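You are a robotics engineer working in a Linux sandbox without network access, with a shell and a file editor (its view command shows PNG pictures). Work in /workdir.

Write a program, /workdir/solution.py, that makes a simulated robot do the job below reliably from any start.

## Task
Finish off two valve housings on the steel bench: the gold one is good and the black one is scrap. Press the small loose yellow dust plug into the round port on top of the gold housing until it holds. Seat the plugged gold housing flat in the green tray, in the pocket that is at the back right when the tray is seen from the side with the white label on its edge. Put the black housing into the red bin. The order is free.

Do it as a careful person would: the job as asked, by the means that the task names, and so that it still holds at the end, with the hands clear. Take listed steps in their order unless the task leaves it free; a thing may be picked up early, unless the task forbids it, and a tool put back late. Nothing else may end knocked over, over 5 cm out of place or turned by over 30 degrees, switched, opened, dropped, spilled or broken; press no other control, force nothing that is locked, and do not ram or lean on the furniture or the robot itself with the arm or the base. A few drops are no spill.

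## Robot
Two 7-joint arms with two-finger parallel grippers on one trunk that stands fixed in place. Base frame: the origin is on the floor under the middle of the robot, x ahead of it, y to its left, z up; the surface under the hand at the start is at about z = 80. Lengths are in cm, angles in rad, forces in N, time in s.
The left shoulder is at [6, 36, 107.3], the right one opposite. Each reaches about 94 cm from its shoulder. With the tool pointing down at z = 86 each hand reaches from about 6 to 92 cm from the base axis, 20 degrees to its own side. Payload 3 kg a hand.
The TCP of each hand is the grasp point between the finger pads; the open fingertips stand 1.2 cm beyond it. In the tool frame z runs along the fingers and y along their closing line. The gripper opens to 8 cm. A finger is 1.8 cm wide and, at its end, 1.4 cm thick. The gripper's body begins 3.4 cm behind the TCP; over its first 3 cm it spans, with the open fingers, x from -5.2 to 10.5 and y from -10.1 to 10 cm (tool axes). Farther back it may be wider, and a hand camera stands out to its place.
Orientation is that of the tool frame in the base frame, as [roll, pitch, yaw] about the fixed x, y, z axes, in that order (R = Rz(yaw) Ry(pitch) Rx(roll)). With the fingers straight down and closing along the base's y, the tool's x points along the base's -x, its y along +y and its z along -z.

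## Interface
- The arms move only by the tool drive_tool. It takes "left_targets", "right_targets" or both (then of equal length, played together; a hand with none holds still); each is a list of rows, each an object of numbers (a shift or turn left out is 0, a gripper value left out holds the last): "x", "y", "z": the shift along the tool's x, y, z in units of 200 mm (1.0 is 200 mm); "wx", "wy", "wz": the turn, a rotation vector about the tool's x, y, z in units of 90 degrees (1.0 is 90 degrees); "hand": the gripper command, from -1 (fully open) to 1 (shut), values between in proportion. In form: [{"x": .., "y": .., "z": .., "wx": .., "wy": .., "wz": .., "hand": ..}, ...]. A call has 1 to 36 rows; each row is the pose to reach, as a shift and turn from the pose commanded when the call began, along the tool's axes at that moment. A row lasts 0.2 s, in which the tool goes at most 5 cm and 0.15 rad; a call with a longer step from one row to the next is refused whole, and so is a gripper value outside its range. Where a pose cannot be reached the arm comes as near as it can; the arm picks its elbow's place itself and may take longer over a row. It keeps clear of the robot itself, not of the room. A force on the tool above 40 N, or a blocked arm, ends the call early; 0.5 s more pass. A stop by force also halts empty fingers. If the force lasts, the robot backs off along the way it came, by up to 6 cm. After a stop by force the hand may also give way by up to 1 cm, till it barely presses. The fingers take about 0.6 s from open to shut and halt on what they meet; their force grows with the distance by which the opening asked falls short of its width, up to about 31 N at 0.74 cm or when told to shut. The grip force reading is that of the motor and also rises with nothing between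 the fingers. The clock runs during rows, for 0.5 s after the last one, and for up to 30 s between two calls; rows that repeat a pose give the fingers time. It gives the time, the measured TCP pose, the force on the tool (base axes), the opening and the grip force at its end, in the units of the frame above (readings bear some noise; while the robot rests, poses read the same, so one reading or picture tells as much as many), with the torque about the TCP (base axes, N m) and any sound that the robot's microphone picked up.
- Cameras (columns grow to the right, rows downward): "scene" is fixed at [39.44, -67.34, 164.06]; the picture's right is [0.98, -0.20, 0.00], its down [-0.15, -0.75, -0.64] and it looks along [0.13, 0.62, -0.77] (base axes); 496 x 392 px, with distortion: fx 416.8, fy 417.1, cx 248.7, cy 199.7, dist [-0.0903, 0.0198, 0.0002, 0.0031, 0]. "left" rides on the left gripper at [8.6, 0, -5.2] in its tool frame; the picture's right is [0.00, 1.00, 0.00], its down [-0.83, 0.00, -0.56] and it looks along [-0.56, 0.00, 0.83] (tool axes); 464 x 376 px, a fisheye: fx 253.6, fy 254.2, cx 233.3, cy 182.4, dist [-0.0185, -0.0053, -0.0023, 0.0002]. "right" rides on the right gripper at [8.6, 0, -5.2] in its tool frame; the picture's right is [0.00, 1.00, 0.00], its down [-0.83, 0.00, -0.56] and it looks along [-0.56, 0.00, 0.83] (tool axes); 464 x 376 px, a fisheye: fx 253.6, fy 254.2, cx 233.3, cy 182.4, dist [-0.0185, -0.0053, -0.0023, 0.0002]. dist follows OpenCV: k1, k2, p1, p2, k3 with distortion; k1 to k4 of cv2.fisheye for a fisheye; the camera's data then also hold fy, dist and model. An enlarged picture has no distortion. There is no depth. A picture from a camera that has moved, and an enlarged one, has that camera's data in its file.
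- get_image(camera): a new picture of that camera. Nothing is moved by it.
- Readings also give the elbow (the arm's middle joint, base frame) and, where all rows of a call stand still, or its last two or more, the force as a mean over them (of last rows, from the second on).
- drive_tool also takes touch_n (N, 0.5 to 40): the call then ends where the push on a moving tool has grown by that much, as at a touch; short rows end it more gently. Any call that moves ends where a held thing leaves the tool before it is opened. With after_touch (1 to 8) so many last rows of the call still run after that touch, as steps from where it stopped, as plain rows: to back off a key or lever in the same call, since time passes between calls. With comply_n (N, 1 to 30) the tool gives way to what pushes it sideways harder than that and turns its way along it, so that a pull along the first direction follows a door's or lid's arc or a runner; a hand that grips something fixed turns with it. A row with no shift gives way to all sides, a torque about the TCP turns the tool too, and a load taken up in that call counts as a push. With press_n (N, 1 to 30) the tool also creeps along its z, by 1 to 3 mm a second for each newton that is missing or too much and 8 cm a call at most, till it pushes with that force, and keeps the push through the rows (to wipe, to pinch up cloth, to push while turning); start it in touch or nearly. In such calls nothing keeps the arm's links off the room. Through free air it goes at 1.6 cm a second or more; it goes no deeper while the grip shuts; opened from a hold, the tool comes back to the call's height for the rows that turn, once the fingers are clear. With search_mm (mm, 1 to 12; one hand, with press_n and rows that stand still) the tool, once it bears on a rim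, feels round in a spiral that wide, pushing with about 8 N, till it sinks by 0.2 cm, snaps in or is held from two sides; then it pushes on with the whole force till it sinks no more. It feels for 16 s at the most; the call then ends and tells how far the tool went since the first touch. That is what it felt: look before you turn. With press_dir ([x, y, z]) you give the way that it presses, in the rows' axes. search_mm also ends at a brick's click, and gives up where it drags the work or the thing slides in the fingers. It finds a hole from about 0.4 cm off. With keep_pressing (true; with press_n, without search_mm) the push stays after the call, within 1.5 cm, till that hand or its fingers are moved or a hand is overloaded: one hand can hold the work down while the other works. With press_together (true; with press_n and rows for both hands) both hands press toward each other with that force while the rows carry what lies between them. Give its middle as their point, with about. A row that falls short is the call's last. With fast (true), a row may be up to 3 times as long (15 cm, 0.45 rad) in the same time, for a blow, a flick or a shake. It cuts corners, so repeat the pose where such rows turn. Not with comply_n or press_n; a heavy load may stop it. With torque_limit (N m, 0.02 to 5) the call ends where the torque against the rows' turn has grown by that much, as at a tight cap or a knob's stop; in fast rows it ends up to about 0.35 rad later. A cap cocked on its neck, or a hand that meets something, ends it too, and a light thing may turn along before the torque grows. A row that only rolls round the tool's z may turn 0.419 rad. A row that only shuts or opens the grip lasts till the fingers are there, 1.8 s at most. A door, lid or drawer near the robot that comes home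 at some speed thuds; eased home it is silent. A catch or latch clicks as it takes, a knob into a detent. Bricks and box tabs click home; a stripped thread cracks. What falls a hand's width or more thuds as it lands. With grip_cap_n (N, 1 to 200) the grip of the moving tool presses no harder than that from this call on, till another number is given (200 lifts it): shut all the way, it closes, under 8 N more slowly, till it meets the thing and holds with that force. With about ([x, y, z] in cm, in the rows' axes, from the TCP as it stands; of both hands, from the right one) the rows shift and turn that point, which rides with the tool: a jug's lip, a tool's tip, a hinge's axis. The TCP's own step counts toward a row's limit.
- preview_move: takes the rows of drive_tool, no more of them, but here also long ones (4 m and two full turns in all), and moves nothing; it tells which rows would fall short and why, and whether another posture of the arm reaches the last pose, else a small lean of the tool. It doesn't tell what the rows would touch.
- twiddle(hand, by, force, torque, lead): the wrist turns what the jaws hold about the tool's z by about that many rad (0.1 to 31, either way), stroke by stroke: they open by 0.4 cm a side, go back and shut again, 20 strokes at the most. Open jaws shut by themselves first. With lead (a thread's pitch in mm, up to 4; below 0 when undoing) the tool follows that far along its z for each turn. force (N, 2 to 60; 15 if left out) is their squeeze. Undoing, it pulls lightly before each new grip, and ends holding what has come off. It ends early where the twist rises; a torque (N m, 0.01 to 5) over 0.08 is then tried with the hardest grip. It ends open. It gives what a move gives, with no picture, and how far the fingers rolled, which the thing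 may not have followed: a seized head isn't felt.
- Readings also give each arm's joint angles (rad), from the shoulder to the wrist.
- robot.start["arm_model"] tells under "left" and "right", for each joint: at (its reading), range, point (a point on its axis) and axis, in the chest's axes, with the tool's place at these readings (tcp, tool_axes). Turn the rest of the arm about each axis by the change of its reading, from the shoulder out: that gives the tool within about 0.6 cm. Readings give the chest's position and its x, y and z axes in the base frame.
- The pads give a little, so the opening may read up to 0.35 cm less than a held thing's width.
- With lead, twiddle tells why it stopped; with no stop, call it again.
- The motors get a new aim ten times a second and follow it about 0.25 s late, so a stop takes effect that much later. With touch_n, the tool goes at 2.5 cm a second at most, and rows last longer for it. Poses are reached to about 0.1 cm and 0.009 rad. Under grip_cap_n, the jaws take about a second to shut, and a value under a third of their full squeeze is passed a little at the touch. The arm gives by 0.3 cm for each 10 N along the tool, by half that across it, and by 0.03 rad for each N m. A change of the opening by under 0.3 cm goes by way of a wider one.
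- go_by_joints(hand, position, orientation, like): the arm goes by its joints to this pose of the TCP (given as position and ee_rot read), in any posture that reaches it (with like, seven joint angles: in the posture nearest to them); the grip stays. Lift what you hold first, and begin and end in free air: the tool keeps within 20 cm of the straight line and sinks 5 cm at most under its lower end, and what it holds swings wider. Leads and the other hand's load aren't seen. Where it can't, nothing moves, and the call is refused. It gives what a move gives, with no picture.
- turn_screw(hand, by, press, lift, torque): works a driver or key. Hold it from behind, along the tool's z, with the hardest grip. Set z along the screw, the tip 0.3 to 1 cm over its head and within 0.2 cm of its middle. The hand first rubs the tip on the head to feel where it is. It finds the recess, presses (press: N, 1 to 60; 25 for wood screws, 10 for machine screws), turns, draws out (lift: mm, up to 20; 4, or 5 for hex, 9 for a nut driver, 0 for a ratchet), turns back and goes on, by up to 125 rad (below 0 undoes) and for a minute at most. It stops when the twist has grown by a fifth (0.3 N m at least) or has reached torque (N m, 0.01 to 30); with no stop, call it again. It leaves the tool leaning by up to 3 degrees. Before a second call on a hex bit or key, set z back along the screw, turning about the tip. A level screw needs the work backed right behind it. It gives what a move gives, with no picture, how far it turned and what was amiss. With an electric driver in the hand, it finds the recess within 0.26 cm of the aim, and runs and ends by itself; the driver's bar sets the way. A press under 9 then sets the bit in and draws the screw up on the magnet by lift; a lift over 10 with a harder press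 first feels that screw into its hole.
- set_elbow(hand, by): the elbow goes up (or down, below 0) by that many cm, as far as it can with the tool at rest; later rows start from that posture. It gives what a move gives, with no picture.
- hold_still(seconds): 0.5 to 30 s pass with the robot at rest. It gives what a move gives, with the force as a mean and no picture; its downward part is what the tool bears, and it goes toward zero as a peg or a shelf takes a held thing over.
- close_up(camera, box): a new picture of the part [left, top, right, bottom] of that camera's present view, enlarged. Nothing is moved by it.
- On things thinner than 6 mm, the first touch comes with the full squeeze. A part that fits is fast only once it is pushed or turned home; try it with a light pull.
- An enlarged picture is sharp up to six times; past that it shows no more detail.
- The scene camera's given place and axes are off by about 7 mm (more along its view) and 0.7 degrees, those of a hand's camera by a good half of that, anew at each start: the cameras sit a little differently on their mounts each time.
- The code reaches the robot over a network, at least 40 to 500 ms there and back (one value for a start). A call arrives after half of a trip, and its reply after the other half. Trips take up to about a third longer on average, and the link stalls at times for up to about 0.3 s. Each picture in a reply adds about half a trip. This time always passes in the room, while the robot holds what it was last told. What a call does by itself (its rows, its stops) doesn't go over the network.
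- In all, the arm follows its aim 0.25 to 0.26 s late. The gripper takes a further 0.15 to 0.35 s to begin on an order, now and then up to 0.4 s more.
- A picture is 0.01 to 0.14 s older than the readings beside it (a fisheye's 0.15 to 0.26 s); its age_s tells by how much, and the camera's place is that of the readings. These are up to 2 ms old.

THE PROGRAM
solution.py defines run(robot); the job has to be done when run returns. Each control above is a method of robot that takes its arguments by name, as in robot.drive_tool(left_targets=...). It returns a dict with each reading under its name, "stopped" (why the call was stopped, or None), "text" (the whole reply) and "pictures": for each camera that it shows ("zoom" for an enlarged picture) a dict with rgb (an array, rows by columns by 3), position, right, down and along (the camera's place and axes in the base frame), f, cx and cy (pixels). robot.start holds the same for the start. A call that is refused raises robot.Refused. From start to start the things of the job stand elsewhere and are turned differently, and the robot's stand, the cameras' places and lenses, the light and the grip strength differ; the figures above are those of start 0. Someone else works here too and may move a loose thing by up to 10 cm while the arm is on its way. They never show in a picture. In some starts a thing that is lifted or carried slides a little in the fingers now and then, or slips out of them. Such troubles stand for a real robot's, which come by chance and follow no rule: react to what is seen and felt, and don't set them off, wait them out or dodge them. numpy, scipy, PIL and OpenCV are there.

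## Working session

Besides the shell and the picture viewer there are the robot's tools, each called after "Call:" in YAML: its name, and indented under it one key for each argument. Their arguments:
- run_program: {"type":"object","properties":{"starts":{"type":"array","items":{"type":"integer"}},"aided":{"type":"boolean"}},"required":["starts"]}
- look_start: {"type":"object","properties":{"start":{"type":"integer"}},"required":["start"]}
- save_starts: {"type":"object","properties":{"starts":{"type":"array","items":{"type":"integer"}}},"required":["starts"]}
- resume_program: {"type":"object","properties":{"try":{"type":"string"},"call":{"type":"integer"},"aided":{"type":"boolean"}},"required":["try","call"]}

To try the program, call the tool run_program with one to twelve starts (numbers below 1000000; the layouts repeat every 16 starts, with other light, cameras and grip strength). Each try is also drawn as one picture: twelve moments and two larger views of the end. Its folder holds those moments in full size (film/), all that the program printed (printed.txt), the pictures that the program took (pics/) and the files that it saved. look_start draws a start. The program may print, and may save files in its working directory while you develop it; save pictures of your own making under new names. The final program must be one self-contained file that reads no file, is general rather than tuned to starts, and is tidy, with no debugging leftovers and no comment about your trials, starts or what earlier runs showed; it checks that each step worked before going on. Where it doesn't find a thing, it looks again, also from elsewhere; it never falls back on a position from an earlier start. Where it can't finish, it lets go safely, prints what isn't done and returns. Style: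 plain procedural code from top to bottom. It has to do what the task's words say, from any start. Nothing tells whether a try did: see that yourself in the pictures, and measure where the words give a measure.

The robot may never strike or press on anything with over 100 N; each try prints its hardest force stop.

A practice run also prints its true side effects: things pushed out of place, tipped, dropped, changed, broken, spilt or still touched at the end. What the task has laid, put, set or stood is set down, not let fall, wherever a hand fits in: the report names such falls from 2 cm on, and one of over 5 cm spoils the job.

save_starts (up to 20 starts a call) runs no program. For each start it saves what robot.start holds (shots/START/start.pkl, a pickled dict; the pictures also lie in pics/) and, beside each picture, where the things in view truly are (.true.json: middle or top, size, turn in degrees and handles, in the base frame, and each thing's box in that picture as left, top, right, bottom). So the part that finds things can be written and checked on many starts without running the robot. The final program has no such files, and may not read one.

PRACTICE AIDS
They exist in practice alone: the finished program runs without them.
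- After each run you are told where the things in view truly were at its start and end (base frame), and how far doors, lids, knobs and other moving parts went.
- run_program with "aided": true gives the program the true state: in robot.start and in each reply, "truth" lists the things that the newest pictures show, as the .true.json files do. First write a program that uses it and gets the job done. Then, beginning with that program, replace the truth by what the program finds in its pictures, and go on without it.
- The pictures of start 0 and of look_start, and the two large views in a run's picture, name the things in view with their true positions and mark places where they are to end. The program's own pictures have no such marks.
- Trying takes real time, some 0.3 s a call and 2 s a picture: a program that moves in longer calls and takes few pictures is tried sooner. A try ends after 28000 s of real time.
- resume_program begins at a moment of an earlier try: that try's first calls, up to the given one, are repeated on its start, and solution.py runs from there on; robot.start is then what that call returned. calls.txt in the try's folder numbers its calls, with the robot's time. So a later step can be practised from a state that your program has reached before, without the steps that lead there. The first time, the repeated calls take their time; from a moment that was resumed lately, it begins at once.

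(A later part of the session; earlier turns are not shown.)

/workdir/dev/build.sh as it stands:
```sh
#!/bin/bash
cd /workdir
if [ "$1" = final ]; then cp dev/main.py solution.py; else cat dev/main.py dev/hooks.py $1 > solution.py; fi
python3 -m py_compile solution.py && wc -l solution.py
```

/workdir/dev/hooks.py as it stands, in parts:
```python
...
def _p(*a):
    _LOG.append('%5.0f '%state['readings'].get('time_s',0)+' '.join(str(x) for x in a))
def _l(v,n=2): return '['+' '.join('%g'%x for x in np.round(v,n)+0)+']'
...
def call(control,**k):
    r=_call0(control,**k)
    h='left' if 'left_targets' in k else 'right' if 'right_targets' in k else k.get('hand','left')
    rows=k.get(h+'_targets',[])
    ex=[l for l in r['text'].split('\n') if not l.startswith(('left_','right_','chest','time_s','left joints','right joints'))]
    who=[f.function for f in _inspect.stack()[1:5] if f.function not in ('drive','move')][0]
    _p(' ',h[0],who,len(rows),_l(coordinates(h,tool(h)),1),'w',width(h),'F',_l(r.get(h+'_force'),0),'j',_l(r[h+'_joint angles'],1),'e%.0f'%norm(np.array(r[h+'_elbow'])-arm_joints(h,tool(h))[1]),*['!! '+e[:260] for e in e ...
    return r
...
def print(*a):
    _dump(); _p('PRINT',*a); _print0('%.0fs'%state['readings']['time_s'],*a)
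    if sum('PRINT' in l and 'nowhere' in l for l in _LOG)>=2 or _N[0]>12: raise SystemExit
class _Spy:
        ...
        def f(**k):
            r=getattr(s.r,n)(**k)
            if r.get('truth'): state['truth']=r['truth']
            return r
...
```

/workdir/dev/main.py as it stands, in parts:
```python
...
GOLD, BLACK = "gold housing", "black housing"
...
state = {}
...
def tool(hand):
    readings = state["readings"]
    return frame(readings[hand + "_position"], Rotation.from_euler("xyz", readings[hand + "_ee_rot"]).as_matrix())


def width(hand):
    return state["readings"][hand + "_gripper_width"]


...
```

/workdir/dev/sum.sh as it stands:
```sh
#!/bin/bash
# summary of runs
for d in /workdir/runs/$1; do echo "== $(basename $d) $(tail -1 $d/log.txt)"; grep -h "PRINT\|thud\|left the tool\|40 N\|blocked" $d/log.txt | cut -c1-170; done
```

Call:
run_program:
  starts: [26,30,31,32,33,34,35,36]
  aided: true

```text
start 26: the program ran to its end; ended at 229 s after 133 calls; force stops 0; side effects: none; picture: runs/024_start26/film.png
truly, at the start (base frame, cm): valve housing middle [43.8, 12.8, 81.1], turned 84.0 degrees; green tray fourth pocket top [79.6, 10.2, 80.8], turned -92.0 degrees; valve housing middle [45.6, 1.4, 81.1], turned 155.0 degrees; reject bin top [54.4, -20.5, 80.4], turned 75.0 degrees; dust plug middle [54.0, 23.0, 81.0], turned -90.0 degrees; valve housing middle [72.5, 32.2, 81.9], turned -89.0 degrees; reject bin middle [54.4, -20.5, 86.2], turned 75.0 degrees; valve housing middle [72.3, 41.6, 81.9], turned -89.0 degrees; cell lamp switch middle [74.5, 53.2, 86.7], turned to 90.0 degrees (shut 0.0, open 90.0); part tray middle [76.0, 37.0, 80.8], turned -89.0 degrees; valve housing middle [79.7, 32.4, 81.9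], turned -89.0 degrees; code reader middle [77.4, -14.9, 88.3], turned -160.0 degrees
truly, at the end (base frame, cm): valve housing middle [79.7, 10.2, 81.9], turned 88.0 degrees; green tray fourth pocket top [79.6, 10.2, 80.8], turned -92.0 degrees; valve housing middle [56.3, -22.3, 81.5], turned -105.0 degrees; reject bin top [54.4, -20.5, 80.4], turned 75.0 degrees; reject bin middle [54.4, -20.5, 86.2], turned 75.0 degrees; cell lamp switch middle [74.5, 53.2, 86.7], turned to 90.0 degrees (shut 0.0, open 90.0); valve housing middle [72.3, 41.6, 81.9], turned -89.0 degrees; valve housing middle [72.5, 32.2, 81.9], turned -89.0 degrees; start button middle [74.5, 58.2, 86.2], slid to -0.0 (shut 0.0, open 0.4)
truly, parts that move: cell lamp switch turns from 0 (shut) to 90 (open) degrees: 90 at the start, 90 to 90 on the way, 90 at the end; start button slides from 0 (shut) to 4 (open) mm: -0 at the start, -0 to -0 on the way, -0 at the end; tools drawer slides from 0 (shut) to 400 (open) mm: 0 at the start, 0 to 0 on the way, 0 at the end; ultrasonic bath timer knob turns from 0 (shut) to 270 (open) degrees: 0 at the start, 0 to 0 on the way, 0 at the end; reset button slides from 0 (shut) to 4 (open) mm: -0 at the start, -0 to -0 on the way, -0 at the end; test button slides from 0 (shut) to 4 (open) mm: -0 at the start, -0 to -0 on the way, -0 at the end; tester clamp turns from 0 (shut) to 100 (open) degrees: 100 at the start, 100 to 100 on the way, 100 at the end
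229s The job is done.

start 30: the program ran to its end; ended at 380 s after 176 calls; force stops 0; side effects: none; picture: runs/024_start30/film.png
truly, at the start (base frame, cm): valve housing middle [50.8, 4.3, 81.1], turned 19.0 degrees; green tray fourth pocket top [79.6, 10.2, 80.8], turned -92.0 degrees; valve housing middle [60.0, -2.7, 81.1], turned -159.0 degrees; reject bin top [52.4, -26.2, 80.4], turned -119.0 degrees; valve housing middle [72.5, 32.2, 81.9], turned -89.0 degrees; dust plug middle [54.0, 23.0, 81.0], turned -90.0 degrees; dust plug middle [79.8, 20.9, 83.5], turned -92.0 degrees; reject bin middle [52.4, -26.2, 86.2], turned -119.0 degrees; valve housing middle [80.0, 19.6, 81.9], turned -92.0 degrees; code reader middle [77.4, -14.9, 88.3], turned -160.0 degrees; valve housing middle [79.7, 32.4, 81.9], turned -89.0 degrees; part tray middle [76.2, 15.0, 80.8], turned -92.0 degrees; valve housing middle [72.3, 41.6, 81.9], turned -89.0 degrees; part tray middle [76.0, 37.0, 80.8], turned -89.0 degrees; cell lamp switch middle [74.5, 53.2, 86.7], turned to 90.0 degrees (shut 0.0, open 90.0)
truly, at the end (base frame, cm): valve housing middle [79.6, 10.0, 81.9], turned 88.0 degrees; green tray fourth pocket top [79.6, 10.2, 80.8], turned -92.0 degrees; valve housing middle [49.2, -27.0, 81.5], turned 151.0 degrees; reject bin top [52.4, -26.2, 80.4], turned -119.0 degrees; reject bin middle [52.4, -26.2, 86.2], turned -119.0 degrees; cell lamp switch middle [74.5, 53.2, 86.7], turned to 90.0 degrees (shut 0.0, open 90.0); valve housing middle [72.3, 41.6, 81.9], turned -89.0 degrees; valve housing middle [72.5, 32.2, 81.9], turned -89.0 degrees
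truly, parts that move: cell lamp switch turns from 0 (shut) to 90 (open) degrees: 90 at the start, 90 to 90 on the way, 90 at the end; gauge plunger slides from 0 (shut) to 29 (open) mm: -0 at the start, -0 to -0 on the way, -0 at the end; test button slides from 0 (shut) to 4 (open) mm: -0 at the start, -0 to -0 on the way, -0 at the end; tools drawer slides from 0 (shut) to 400 (open) mm: 0 at the start, 0 to 0 on the way, 0 at the end; spares drawer slides from 0 (shut) to 400 (open) mm: 0 at the start, 0 to 0 on the way, 0 at the end; start button slides from 0 (shut) to 4 (open) mm: -0 at the start, -0 to -0 on the way, -0 at the end; reset button slides from 0 (shut) to 4 (open) mm: -0 at the start, -0 to -0 on the way, -0 at the end; tester clamp turns from 0 (shut) to 100 (open) degrees: 100 at the start, 100 to 100 on the way, 100 at the end
76s Could not put the black housing into the bin this time: the black housing slipped out of the fingers
278s Could not seat the gold housing in the tray this time: the gold housing slipped out of the fingers
379s The job is done.

start 31: the program ran to its end; ended at 219 s after 146 calls; force stops 0; side effects: none; picture: runs/024_start31/film.png
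truly, at the start (base frame, cm): valve housing middle [47.0, 1.1, 81.1], turned 14.0 degrees; green tray fourth pocket top [74.6, 5.2, 80.8], turned -92.0 degrees; valve housing middle [39.8, -9.2, 81.1], turned 109.0 degrees; reject bin top [48.3, -22.0, 80.4], turned 90.0 degrees; dust plug middle [49.0, 18.0, 81.0], turned -90.0 degrees; code reader middle [72.4, -19.9, 88.3], turned -160.0 degrees; reject bin middle [48.3, -22.0, 86.2], turned 90.0 degrees; valve housing middle [67.5, 27.2, 81.9], turned -89.0 degrees; dust plug middle [74.8, 15.9, 83.5], turned -92.0 degrees; part tray middle [71.2, 10.0, 80.8], turned -92.0 degrees; valve housing middle [75.0, 14.6, 81.9], turned -92.0 degrees; valve housing middle [74.7, 27.4, 81.9], turned -89.0 degrees; valve housing middle [67.3, 36.6, 81.9], turned -89.0 degrees; part tray middle [71.0, 32.0, 80.8], turned -89.0 degrees; route card middle [69.0, -37.0, 80.1], turned -87.0 degrees
truly, at the end (base frame, cm): valve housing middle [74.6, 5.1, 81.9], turned -92.0 degrees; green tray fourth pocket top [74.6, 5.2, 80.8], turned -92.0 degrees; valve housing middle [50.3, -25.6, 81.5], turned 90.0 degrees; reject bin top [48.3, -22.0, 80.4], turned 90.0 degrees; cell lamp switch middle [69.5, 48.2, 86.7], turned to 90.0 degrees (shut 0.0, open 90.0); reject bin middle [48.3, -22.0, 86.2], turned 90.0 degrees; start button middle [69.5, 53.2, 86.2], slid to -0.0 (shut 0.0, open 0.4); valve housing middle [67.3, 36.6, 81.9], turned -89.0 degrees; reset button middle [69.5, 57.8, 86.2], slid to -0.0 (shut 0.0, open 0.4); valve housing middle [67.5, 27.2, 81.9], turned -89.0 degrees; route card middle [69.0, -37.0, 80.1], turned -87.0 degrees; part tray middle [71.0, 32.0, 80.8], turned -89.0 degrees; shuttle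 switch middle [69.5, 63.2, 86.7], turned to 0.0 degrees (shut 0.0, open 90.0); ink pad middle [73.0, -52.0, 80.8], turned -93.0 degrees; code reader middle [72.4, -19.9, 88.3], turned -160.0 degrees
truly, parts that move: cell lamp switch turns from 0 (shut) to 90 (open) degrees: 90 at the start, 90 to 90 on the way, 90 at the end; start button slides from 0 (shut) to 4 (open) mm: -0 at the start, -0 to -0 on the way, -0 at the end; reset button slides from 0 (shut) to 4 (open) mm: -0 at the start, -0 to -0 on the way, -0 at the end; shuttle switch turns from 0 (shut) to 90 (open) degrees: 0 at the start, 0 to 0 on the way, 0 at the end; test button slides from 0 (shut) to 4 (open) mm: -0 at the start, -0 to -0 on the way, -0 at the end; gauge plunger slides from 0 (shut) to 29 (open) mm: -0 at the start, -0 to -0 on the way, -0 at the end; tester clamp turns from 0 (shut) to 100 (open) degrees: 100 at the start, 100 to 100 on the way, 100 at the end
219s The job is done.

start 32: the program ran to its end; ended at 210 s after 126 calls; force stops 0; side effects: none; picture: runs/024_start32/film.png
truly, at the start (base frame, cm): valve housing middle [64.8, 8.2, 81.1], turned -96.0 degrees; green tray fourth pocket top [79.6, 5.2, 80.8], turned -92.0 degrees; valve housing middle [62.6, -5.6, 81.1], turned 95.0 degrees; reject bin top [56.1, -29.0, 80.4], turned -45.0 degrees; reject bin middle [56.1, -29.0, 86.2], turned -45.0 degrees; code reader middle [77.4, -19.9, 88.3], turned -160.0 degrees; route card middle [74.0, -37.0, 80.1], turned -87.0 degrees; valve housing middle [72.5, 27.2, 81.9], turned -88.0 degrees; dust plug middle [54.0, 18.0, 81.0], turned -90.0 degrees; dust plug middle [79.8, 15.9, 83.5], turned -92.0 degrees; valve housing middle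 [72.3, 36.6, 81.9], turned -88.0 degrees; valve housing middle [79.7, 27.4, 81.9], turned -88.0 degrees; rubber stamp middle [85.0, -34.0, 83.9], turned -86.0 degrees; valve housing middle [80.0, 14.6, 81.9], turned -92.0 degrees; part tray middle [76.0, 32.0, 80.8], turned -88.0 degrees; sponge middle [76.0, -9.0, 81.6]
truly, at the end (base frame, cm): valve housing middle [79.7, 5.3, 81.9], turned -92.0 degrees; green tray fourth pocket top [79.6, 5.2, 80.8], turned -92.0 degrees; valve housing middle [52.7, -29.6, 81.5], turned 39.0 degrees; reject bin top [56.1, -29.0, 80.4], turned -45.0 degrees; reject bin middle [56.1, -29.0, 86.2], turned -45.0 degrees; cell lamp switch middle [74.5, 48.2, 86.7], turned to 90.0 degrees (shut 0.0, open 90.0); valve housing middle [72.3, 36.6, 81.9], turned -88.0 degrees; start button middle [74.5, 53.2, 86.2], slid to -0.0 (shut 0.0, open 0.4); reset button middle [74.5, 57.8, 86.2], slid to -0.0 (shut 0.0, open 0.4)
truly, parts that move: cell lamp switch turns from 0 (shut) to 90 (open) degrees: 90 at the start, 90 to 90 on the way, 90 at the end; start button slides from 0 (shut) to 4 (open) mm: -0 at the start, -0 to -0 on the way, -0 at the end; reset button slides from 0 (shut) to 4 (open) mm: -0 at the start, -0 to -0 on the way, -0 at the end; gauge plunger slides from 0 (shut) to 29 (open) mm: -0 at the start, -0 to -0 on the way, -0 at the end; test button slides from 0 (shut) to 4 (open) mm: -0 at the start, -0 to -0 on the way, -0 at the end; tools drawer slides from 0 (shut) to 400 (open) mm: 0 at the start, 0 to 0 on the way, 0 at the end; ultrasonic bath timer knob turns from 0 (shut) to 270 (open) degrees: 0 at the start, 0 to 0 on the way, 0 at the end; parts scale tare button slides from 0 (shut) to 2 (open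) mm: -0 at the start, -0 to -0 on the way, -0 at the end
210s The job is done.

start 33: the program ran to its end; ended at 200 s after 128 calls; force stops 0; side effects: none; picture: runs/024_start33/film.png
truly, at the start (base frame, cm): valve housing middle [63.3, 7.6, 81.1], turned 12.0 degrees; green tray fourth pocket top [79.6, 5.2, 80.8], turned -92.0 degrees; valve housing middle [52.0, 0.1, 81.1], turned 1.0 degrees; reject bin top [51.4, -34.2, 80.4], turned -160.0 degrees; code reader middle [77.4, -19.9, 88.3], turned -160.0 degrees; reject bin middle [51.4, -34.2, 86.2], turned -160.0 degrees; route card middle [74.0, -37.0, 80.1], turned -87.0 degrees; dust plug middle [54.0, 18.0, 81.0], turned -90.0 degrees; rubber stamp middle [85.0, -34.0, 83.9], turned -86.0 degrees; sponge middle [76.0, -9.0, 81.6]; ink pad middle [78.0, -52.0, 80.8], turned -93.0 degrees
truly, at the end (base frame, cm): valve housing middle [79.7, 5.0, 81.9], turned -91.0 degrees; green tray fourth pocket top [79.6, 5.2, 80.8], turned -92.0 degrees; valve housing middle [49.9, -32.3, 81.5], turned 19.0 degrees; reject bin top [51.4, -34.2, 80.4], turned -160.0 degrees; reject bin middle [51.4, -34.2, 86.2], turned -160.0 degrees; cell lamp switch middle [74.5, 48.2, 86.7], turned to 90.0 degrees (shut 0.0, open 90.0); valve housing middle [72.3, 36.6, 81.9], turned -89.0 degrees; start button middle [74.5, 53.2, 86.2], slid to -0.0 (shut 0.0, open 0.4); reset button middle [74.5, 57.8, 86.2], slid to -0.0 (shut 0.0, open 0.4)
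truly, parts that move: cell lamp switch turns from 0 (shut) to 90 (open) degrees: 90 at the start, 90 to 90 on the way, 90 at the end; start button slides from 0 (shut) to 4 (open) mm: -0 at the start, -0 to -0 on the way, -0 at the end; reset button slides from 0 (shut) to 4 (open) mm: -0 at the start, -0 to -0 on the way, -0 at the end; tools drawer slides from 0 (shut) to 400 (open) mm: 0 at the start, 0 to 0 on the way, 0 at the end; spares drawer slides from 0 (shut) to 400 (open) mm: 0 at the start, 0 to 0 on the way, 0 at the end; test button slides from 0 (shut) to 4 (open) mm: -0 at the start, -0 to -0 on the way, -0 at the end; gauge plunger slides from 0 (shut) to 29 (open) mm: -0 at the start, -0 to -0 on the way, -0 at the end; tester clamp turns from 0 (shut) to 100 (open) degrees: 100 at the start, 100 to 100 on the way, 100 at the end
200s The job is done.

start 34: the program ran to its end; ended at 246 s after 130 calls; force stops 0; side effects: none; picture: runs/024_start34/film.png
truly, at the start (base frame, cm): valve housing middle [51.1, -5.3, 81.1], turned -134.0 degrees; green tray fourth pocket top [79.6, 0.2, 80.8], turned -92.0 degrees; valve housing middle [58.2, -14.6, 81.1], turned -62.0 degrees; reject bin top [54.9, -44.3, 80.4], turned -18.0 degrees; reject bin middle [54.9, -44.3, 86.2], turned -18.0 degrees; dust plug middle [54.0, 13.0, 81.0], turned -90.0 degrees; valve housing middle [72.5, 22.2, 81.9], turned -89.0 degrees; code reader middle [77.4, -24.9, 88.3], turned -160.0 degrees; dust plug middle [79.8, 10.9, 83.5], turned -92.0 degrees
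truly, at the end (base frame, cm): valve housing middle [79.6, 0.2, 81.9], turned -92.0 degrees; green tray fourth pocket top [79.6, 0.2, 80.8], turned -92.0 degrees; valve housing middle [53.1, -46.3, 81.5], turned -17.0 degrees; reject bin top [54.9, -44.3, 80.4], turned -18.0 degrees; reject bin middle [54.9, -44.3, 86.2], turned -18.0 degrees; cell lamp switch middle [74.5, 43.2, 86.7], turned to 90.0 degrees (shut 0.0, open 90.0); start button middle [74.5, 48.2, 86.2], slid to -0.0 (shut 0.0, open 0.4); reset button middle [74.5, 52.8, 86.2], slid to -0.0 (shut 0.0, open 0.4); valve housing middle [72.3, 31.6, 81.9], turned -89.0 degrees; shuttle switch middle [74.5, 58.2, 86.7], turned to 0.0 degrees (shut 0.0, open 90.0)
truly, parts that move: cell lamp switch turns from 0 (shut) to 90 (open) degrees: 90 at the start, 90 to 90 on the way, 90 at the end; start button slides from 0 (shut) to 4 (open) mm: -0 at the start, -0 to -0 on the way, -0 at the end; reset button slides from 0 (shut) to 4 (open) mm: -0 at the start, -0 to -0 on the way, -0 at the end; shuttle switch turns from 0 (shut) to 90 (open) degrees: 0 at the start, 0 to 0 on the way, 0 at the end; gauge plunger slides from 0 (shut) to 29 (open) mm: -0 at the start, -0 to -0 on the way, -0 at the end; test button slides from 0 (shut) to 4 (open) mm: -0 at the start, -0 to -0 on the way, -0 at the end; tools drawer slides from 0 (shut) to 400 (open) mm: 0 at the start, 0 to 0 on the way, 0 at the end; spares drawer slides from 0 (shut) to 400 (open) mm: 0 at the start, 0 to 0 on the way, 0 at the end
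246s The job is done.

start 35: the program ran to its end; ended at 245 s after 135 calls; force stops 0; side effects: none; picture: runs/024_start35/film.png
truly, at the start (base frame, cm): valve housing middle [62.7, -7.0, 81.1], turned -19.0 degrees; green tray fourth pocket top [84.6, 0.2, 80.8], turned -92.0 degrees; valve housing middle [54.1, -11.5, 81.1], turned 70.0 degrees; reject bin top [58.8, -40.9, 80.4], turned -8.0 degrees; reject bin middle [58.8, -40.9, 86.2], turned -8.0 degrees; dust plug middle [59.0, 13.0, 81.0], turned -90.0 degrees; valve housing middle [77.5, 22.2, 81.9], turned -88.0 degrees; dust plug middle [84.8, 10.9, 83.5], turned -92.0 degrees; part tray middle [81.2, 5.0, 80.8], turned -92.0 degrees; valve housing middle [85.0, 9.6, 81.9], turned -92.0 degrees; code reader middle [82.4, -24.9, 88.3], turned -160.0 degrees; valve housing middle [84.7, 22.4, 81.9], turned -88.0 degrees; valve housing middle [77.3, 31.6, 81.9], turned -88.0 degrees; part tray middle [81.0, 27.0, 80.8], turned -88.0 degrees
truly, at the end (base frame, cm): valve housing middle [84.7, 0.2, 81.9], turned -92.0 degrees; green tray fourth pocket top [84.6, 0.2, 80.8], turned -92.0 degrees; valve housing middle [57.5, -43.0, 81.5], turned -7.0 degrees; reject bin top [58.8, -40.9, 80.4], turned -8.0 degrees; reject bin middle [58.8, -40.9, 86.2], turned -8.0 degrees; cell lamp switch middle [79.5, 43.2, 86.7], turned to 90.0 degrees (shut 0.0, open 90.0)
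truly, parts that move: cell lamp switch turns from 0 (shut) to 90 (open) degrees: 90 at the start, 90 to 90 on the way, 90 at the end; tools drawer slides from 0 (shut) to 400 (open) mm: 0 at the start, 0 to 0 on the way, 0 at the end; spares drawer slides from 0 (shut) to 400 (open) mm: 0 at the start, 0 to 0 on the way, 0 at the end; ultrasonic bath timer knob turns from 0 (shut) to 270 (open) degrees: 0 at the start, 0 to 0 on the way, 0 at the end; test button slides from 0 (shut) to 4 (open) mm: -0 at the start, -0 to -0 on the way, -0 at the end; start button slides from 0 (shut) to 4 (open) mm: -0 at the start, -0 to -0 on the way, -0 at the end; reset button slides from 0 (shut) to 4 (open) mm: -0 at the start, -0 to -0 on the way, -0 at the end; gauge plunger slides from 0 (shut) to 29 (open) mm: -0 at the start, -0 to -0 on the way, -0 at the end
245s The job is done.

start 36: the program ran to its end; ended at 253 s after 138 calls; force stops 0; side effects: none; picture: runs/024_start36/film.png
truly, at the start (base frame, cm): valve housing middle [55.0, 6.3, 81.1], turned -44.0 degrees; green tray fourth pocket top [74.6, 5.2, 80.8], turned -92.0 degrees; valve housing middle [39.4, -0.1, 81.1], turned -75.0 degrees; reject bin top [54.2, -39.5, 80.4], turned -9.0 degrees; dust plug middle [49.0, 18.0, 81.0], turned -90.0 degrees; code reader middle [72.4, -19.9, 88.3], turned -160.0 degrees; reject bin middle [54.2, -39.5, 86.2], turned -9.0 degrees; valve housing middle [67.5, 27.2, 81.9], turned -89.0 degrees; valve housing middle [67.3, 36.6, 81.9], turned -89.0 degrees; dust plug middle [74.8, 15.9, 83.5], turned -92.0 degrees; part tray middle [71.0, 32.0, 80.8], turned -89.0 degrees; valve housing middle [74.7, 27.4, 81.9], turned -89.0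 degrees; valve housing middle [75.0, 14.6, 81.9], turned -92.0 degrees; part tray middle [71.2, 10.0, 80.8], turned -92.0 degrees
truly, at the end (base frame, cm): valve housing middle [74.7, 5.3, 81.9], turned -92.0 degrees; green tray fourth pocket top [74.6, 5.2, 80.8], turned -92.0 degrees; valve housing middle [52.8, -41.9, 81.5], turned 170.0 degrees; reject bin top [54.2, -39.5, 80.4], turned -9.0 degrees; reject bin middle [54.2, -39.5, 86.2], turned -9.0 degrees; cell lamp switch middle [69.5, 48.2, 86.7], turned to 90.0 degrees (shut 0.0, open 90.0); start button middle [69.5, 53.2, 86.2], slid to -0.0 (shut 0.0, open 0.4); valve housing middle [67.3, 36.6, 81.9], turned -89.0 degrees; reset button middle [69.5, 57.8, 86.2], slid to -0.0 (shut 0.0, open 0.4); valve housing middle [67.5, 27.2, 81.9], turned -89.0 degrees; route card middle [69.0, -37.0, 80.1], turned -87.0 degrees; part tray middle [71.0, 32.0, 80.8], turned -89.0 degrees; shuttle switch middle [69.5, 63.2, 86.7], turned to 0.0 degrees (shut 0.0, open 90.0); ink pad middle [73.0, -52.0, 80.8], turned -93.0 degrees; code reader middle [72.4, -19.9, 88.3], turned -160.0 degrees
truly, parts that move: cell lamp switch turns from 0 (shut) to 90 (open) degrees: 90 at the start, 90 to 90 on the way, 90 at the end; start button slides from 0 (shut) to 4 (open) mm: -0 at the start, -0 to -0 on the way, -0 at the end; reset button slides from 0 (shut) to 4 (open) mm: -0 at the start, -0 to -0 on the way, -0 at the end; shuttle switch turns from 0 (shut) to 90 (open) degrees: 0 at the start, 0 to 0 on the way, 0 at the end; tools drawer slides from 0 (shut) to 400 (open) mm: 0 at the start, 0 to 0 on the way, 0 at the end; spares drawer slides from 0 (shut) to 400 (open) mm: 0 at the start, 0 to 0 on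 the way, 0 at the end; ultrasonic bath timer knob turns from 0 (shut) to 270 (open) degrees: 0 at the start, 0 to 0 on the way, 0 at the end; ultrasonic bath power button slides from 0 (shut) to 2 (open) mm: -0 at the start, -0 to -0 on the way, -0 at the end
253s The job is done.
```

```bash
cd /workdir; dev/sum.sh '024_*'; grep -h go_to_lookout runs/024_*/log.txt | grep -v travel | cut -c1-200; for d in runs/024_*; do echo $d $(grep -o ' e[0-9]*' $d/log.txt | tr -d ' e' | sort -n | tail -1); done; grep -v "^ *[0-9]*   [lr] \(settle\|set_opening\|squeeze\)" runs/024_start30/log.txt | cut -c1-170 | sed -n 28,62p
```

```text
== 024_start26   229 REAL 198 CPU 38
  229 PRINT The job is done.
== 024_start30   379 REAL 245 CPU 40
   76   r travel 18 [50 -24.8 98.8 56 9.5 0.3] w 0.01 F [0 0 0] j [0 -0.1 0.2 2.4 -0.1 1 -0.6] e1 !! heard: thud !! stopped in row 16 (right hand): the held thing left th
   76 PRINT Could not put the black housing into the bin this time: the black housing slipped out of the fingers
  278   l travel 17 [64.9 7.2 85.2 -127.1 -7.3 0.4] w 0.01 F [1 1 -1] j [0.3 0.6 0.1 1.8 0.1 0.8 -1.8] e2 !! stopped in row 9 (left hand): the held thing left the tool; t
  278 PRINT Could not seat the gold housing in the tray this time: the gold housing slipped out of the fingers
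  379 PRINT The job is done.
== 024_start31   219 REAL 198 CPU 37
  219 PRINT The job is done.
== 024_start32   210 REAL 179 CPU 31
  210 PRINT The job is done.
== 024_start33   200 REAL 163 CPU 29
  117   l squeeze 4 [54 18 82.2 -113.6 0 0.1] w 1.27 F [0 0 0] j [0.2 0.4 0.1 2.3 -0.1 0.4 -1.5] e1 !! stopped in row 3 (left hand): the held thing left the tool; the com
  200 PRINT The job is done.
== 024_start34   246 REAL 200 CPU 33
  246 PRINT The job is done.
== 024_start35   245 REAL 220 CPU 49
  245 PRINT The job is done.
== 024_start36   253 REAL 204 CPU 35
  253 PRINT The job is done.
  291   l go_to_lookout 0 [54.9 10 114 -0.1 14.9 0] w 8.01 F [0 1 -1] j [0.3 0.1 0.1 1.7 0.1 1.6 0.4] e0
runs/024_start26 5
runs/024_start30 8
runs/024_start31 10
runs/024_start32 9
runs/024_start33 8
runs/024_start34 9
runs/024_start35 7
runs/024_start36 10
   76 PRINT Could not put the black housing into the bin this time: the black housing slipped out of the fingers
   80   r rise 4 [49.9 -24.6 103.8 56.1 9.5 0.3] w 1.61 F [1 0 1] j [0 -0.2 0.2 2.3 -0.1 1.1 -0.7] e1
   82   r travel 6 [54.6 -22.8 107 55.9 33.9 0.3] w 1.61 F [0 0 -1] j [0.1 0.2 0.3 1.8 -0.4 1.7 -0.5] e2
   82 #13 confirm bin [52.39 -26.17 86.3][-119 0 0] S0.97 err[0 0 0.1] T(-119.0,0)  
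   90   r travel 13 [55.1 -28 113.9 0 14.8 -0.2] w 7.99 F [0 -1 0] j [0 0 0.2 1.9 0 1.5 0.1] e0
   90 #14 spot black [46.45 -5.82 81.11][2 0 0] S0.97 err[0 0 0] T(-178.0,180)  
   95   r travel 12 [39.3 -3.9 93.9 46.7 -9.9 -0.1] w 7.99 F [0 0 1] j [0.3 -0.1 0.5 2.6 0.1 0.4 -0.1] e2
   95 #15 measure black [46.47 -5.83 81.13][2 0 0] S1.00 err[0 0 0] T(-178.0,180)  
  100   r travel 12 [55.1 -27.8 114 0.4 14.8 -0.2] w 7.99 F [1 0 1] j [0 0 0.2 1.9 0 1.5 0.1] e1
  100 #16 spot bin [52.33 -26.28 86.26][-119 0 0] S0.99 err[-0.1 -0.1 0.1] T(-119.0,0)  
  108   r travel 17 [46.6 -5.6 87.3 92.5 27.7 -0.1] w 7.99 F [0 1 0] j [0.3 0.4 0.4 2.1 -0.6 1.1 -0.5] e5
  108 #17 confirm black [46.46 -5.73 81.16][2 0 0] S1.00 err[0 0.1 0.1] T(-178.0,180)  
  111   r grasp 3 [46.4 -5.4 86.2 92.5 27.7 -0.1] w 7.99 F [0 0 0] j [0.4 0.4 0.4 2.1 -0.6 1.1 -0.5] e5
  114   r feel 10 [46.3 -5 82.9 92.5 27.7 -0.1] w 7.99 F [0 -1 -1] j [0.3 0.5 0.4 2.1 -0.6 1.1 -0.4] e6
  114 #18 confirm black [46.47 -5.73 81.15][2 0 0] S1.00 err[0 0.1 0.1] T(-178.0,180)  
  122   r rise 4 [46.4 -5 85.2 92.5 27.7 -0.1] w 5.94 F [0 0 -2] j [0.3 0.4 0.4 2.1 -0.6 1.1 -0.4] e6
  127   r travel 19 [48.8 -28.1 98.6 61.5 11.6 -0.2] w 5.94 F [0 0 -1] j [0 -0.2 0.2 2.4 -0.1 1 -0.8] e1
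  127 #19 confirm bin [52.5 -26.07 86.26][-119 0 0] S0.95 err[0.1 0.1 0.1] T(-119.0,0)  
  134   r feel 20 [48.9 -27.6 89.4 61.5 11.5 -0.2] w 5.94 F [0 0 0] j [0 0.1 0.2 2.5 -0.2 0.7 -0.7] e1
  137   r feel 10 [48.9 -27.8 85.8 61.5 11.6 -0.2] w 5.94 F [0 1 -1] j [0 0.1 0.2 2.5 -0.3 0.7 -0.6] e1
  141   r feel 13 [48.8 -27.7 84.2 61.5 11.6 -0.2] w 5.94 F [0 0 -1] j [0 0.2 0.2 2.5 -0.3 0.6 -0.6] e1
  145   r rise 6 [48.7 -27.8 96.8 61.5 11.5 -0.2] w 7.55 F [0 -1 0] j [0 -0.1 0.2 2.5 -0.2 0.9 -0.7] e1
  147   r travel 6 [54.4 -22.3 107.2 61.6 33.7 0.1] w 7.55 F [0 0 -1] j [0.1 0.2 0.3 1.9 -0.4 1.6 -0.6] e2
  147 #20 confirm bin [52.39 -26.14 86.32][-119 0 0] S1.00 err[0 0.1 0.1] T(-119.0,0)  
  153   r travel 15 [46 -44.1 115.9 0 0 0.1] w 7.55 F [-1 -1 1] j [-0.2 -0.5 0 2.3 0 1.3 -0.2] e1
  156   l travel 10 [54.9 9.7 114.2 0.1 14.8 0] w 8.0 F [1 0 1] j [0.2 0.1 0.2 1.7 0.1 1.6 0.5] e1
  156 #21 spot gold [50.75 4.54 81.01][20 0 0] S1.00 err[0 0.2 -0.1] T(19.0,0)  
  162   l travel 12 [52.5 11.6 94.1 -44.9 -10.1 0] w 8.0 F [0 0 1] j [0.2 0.1 0.2 2.4 0.1 0.5 -0.4] e0
  162 #22 calibrate gold [50.67 4.21 81.09][20 0 0] S1.00 err[-0.1 -0.1 0] T(19.0,0) mount [-0.16 -0.05 -0.14 -0.03 -0.25 0.02] 
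  166   l travel 13 [54.9 5.5 98.4 14.8 9.9 0] w 8.0 F [0 1 0] j [0.3 0.2 0.2 2 0.1 1.1 0.7] e1
  166 #23 calibrate gold [50.73 4.29 81.35][20 0 0] S1.00 err[-0.1 0 0.3] T(19.0,0) mount [0.03 0.19 -0.34 0.08 -0.47 0.27] 
  172   l travel 20 [45.8 6.3 91.6 -115.1 10.2 0] w 8.0 F [0 0 1] j [0.3 0.1 0.4 2.4 -0.3 0.7 -1.1] e1
  172 #24 calibrate gold [50.72 4.22 81.2][20 0 0] S1.00 err[-0.1 -0.1 0.1] T(19.0,0) mount [-0.02 0.07 -0.21 0.01 -0.45 0.13] 
  177   l travel 13 [47.8 3.9 94.5 -175.3 28.1 -0.1] w 8.0 F [0 0 0] j [0.3 0.1 0.4 2.4 -0.9 0.4 -1.6] e1
  177 #25 calibrate gold [50.71 4.23 81.09][19 0 0] S1.00 err[-0.1 -0.1 0] T(19.0,0) mount [-0.01 -0.03 -0.12 -0.09 -0.53 0.38] 
```

```bash
cd /workdir; grep -n -B3 -A6 "left the tool" runs/024_start33/log.txt | cut -c1-250; cat > dev/tail_drop.py <<'E'

# ======== test of the recoveries: the hand itself lets its load fall on the way ========
_call1=call
_DROPS={GOLD:1,BLACK:1,'plug':2}
_RNG=[None]
def call(control,**k):
    if _RNG[0] is None: _RNG[0]=np.random.default_rng(int(abs(sum(state['robot'].start['left_position'])+sum(state['robot'].start['left_force'])*7+sum(state['robot'].start['right_wrist_torque'])*131)*1000))
    h='left' if 'left_targets' in k else 'right'
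    rows=k.get(h+'_targets',[]); held=state['held'][h]
    who=[f.function for f in _inspect.stack()[1:5] if f.function not in ('drive','move')][0]
    if control=='drive_tool' and held and _DROPS[held['name']]>0 and who=='travel' and len(rows)>5:
        rng=_RNG[0]; _DROPS[held['name']]-=1
        n=len(rows) if rng.random()<0.4 else int(rng.integers(3,len(rows)))
        rows=[dict(r) for r in rows[:n]]
        for r in rows[-3:]: r['hand']=1-min(8,width(h)+0.8)/4
        r=_call1(control,**{h+'_targets':rows})
        _p('DROP',held['name'],_l(tool(h)[:3,3],1))
        state['aim'][h]=tool(h)
        _call1('drive_tool',**{h+'_targets':[{}]*3})
        state['held'][h]=None
        state['last seen'][held['name']]=np.r_[tool(h)[:2,3],state['bench']+1]
        raise RuntimeError('TEST drop of the %s'%held['name'])
    return _call1(control,**k)
E
sed -i 's/_N\[0\]>12/_N[0]>16/' dev/hooks.py
python3 - <<'E'
s=open('/workdir/dev/hooks.py').read()
s=s.replace("""if f.function not in ('drive','move')][0]""","""if f.function not in ('drive','move','call')][0]""").replace("_inspect.stack()[1:5]","_inspect.stack()[1:7]")
open('/workdir/dev/hooks.py','w').write(s)
E
dev/build.sh dev/tail_drop.py
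```

```text
63-  113   l settle 3 [53.7 17.8 82.2 -113.6 0 0.1] w 3.58 F [-1 0 -1] j [0.2 0.4 0.1 2.4 -0.1 0.4 -1.5] e1
64-  114   l settle 3 [54 18 82.2 -113.6 0 0.1] w 3.58 F [-1 1 0] j [0.2 0.4 0.1 2.3 -0.1 0.4 -1.5] e1
65-  115   l set_opening 2 [54 18 82.2 -113.6 0 0.1] w 1.88 F [0 0 0] j [0.2 0.4 0.1 2.3 -0.1 0.4 -1.5] e1
66:  117   l squeeze 4 [54 18 82.2 -113.6 0 0.1] w 1.27 F [0 0 0] j [0.2 0.4 0.1 2.3 -0.1 0.4 -1.5] e1 !! stopped in row 3 (left hand): the held thing left the tool; the commanded pose is now the measured one
67-  118   l rise 4 [54 18 84.8 -113.6 0 0.1] w 1.31 F [0 0 1] j [0.2 0.3 0.2 2.4 -0.1 0.5 -1.6] e2
68-  118 #24 measure_load plug [53.91 17.96 83.61][-8 -1 0] S0.82 err[-0.2 0 -0.1] T(-90.0,1)  inhand [-0.07 -0.09 1.23][74 1 -180]
69-  121   l travel 9 [62 7.1 86 -93.8 -0.3 0.6] w 1.31 F [0 0 1] j [0.4 0.5 0.1 1.9 -0.1 0.7 -1.1] e2
70-  121 #25 confirm gold [63.18 7.58 81.03][12 0 0] S1.00 err[-0.1 0 -0.1] T(12.0,0)  
71-  121 #26 measure_load plug [61.83 7.05 84.79][12 -1 0] S0.90 err[-0.2 0 -0.1] T(-70.0,1)  inhand [-0.01 -0.11 1.21][74 2 -180]
72-  123   l press_plug 3 [62.1 7.1 85.5 -93.8 -0.8 1.6] w 1.31 F [-1 0 0] j [0.4 0.5 0.1 1.9 -0.1 0.7 -1.1] e2
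1539 solution.py
```

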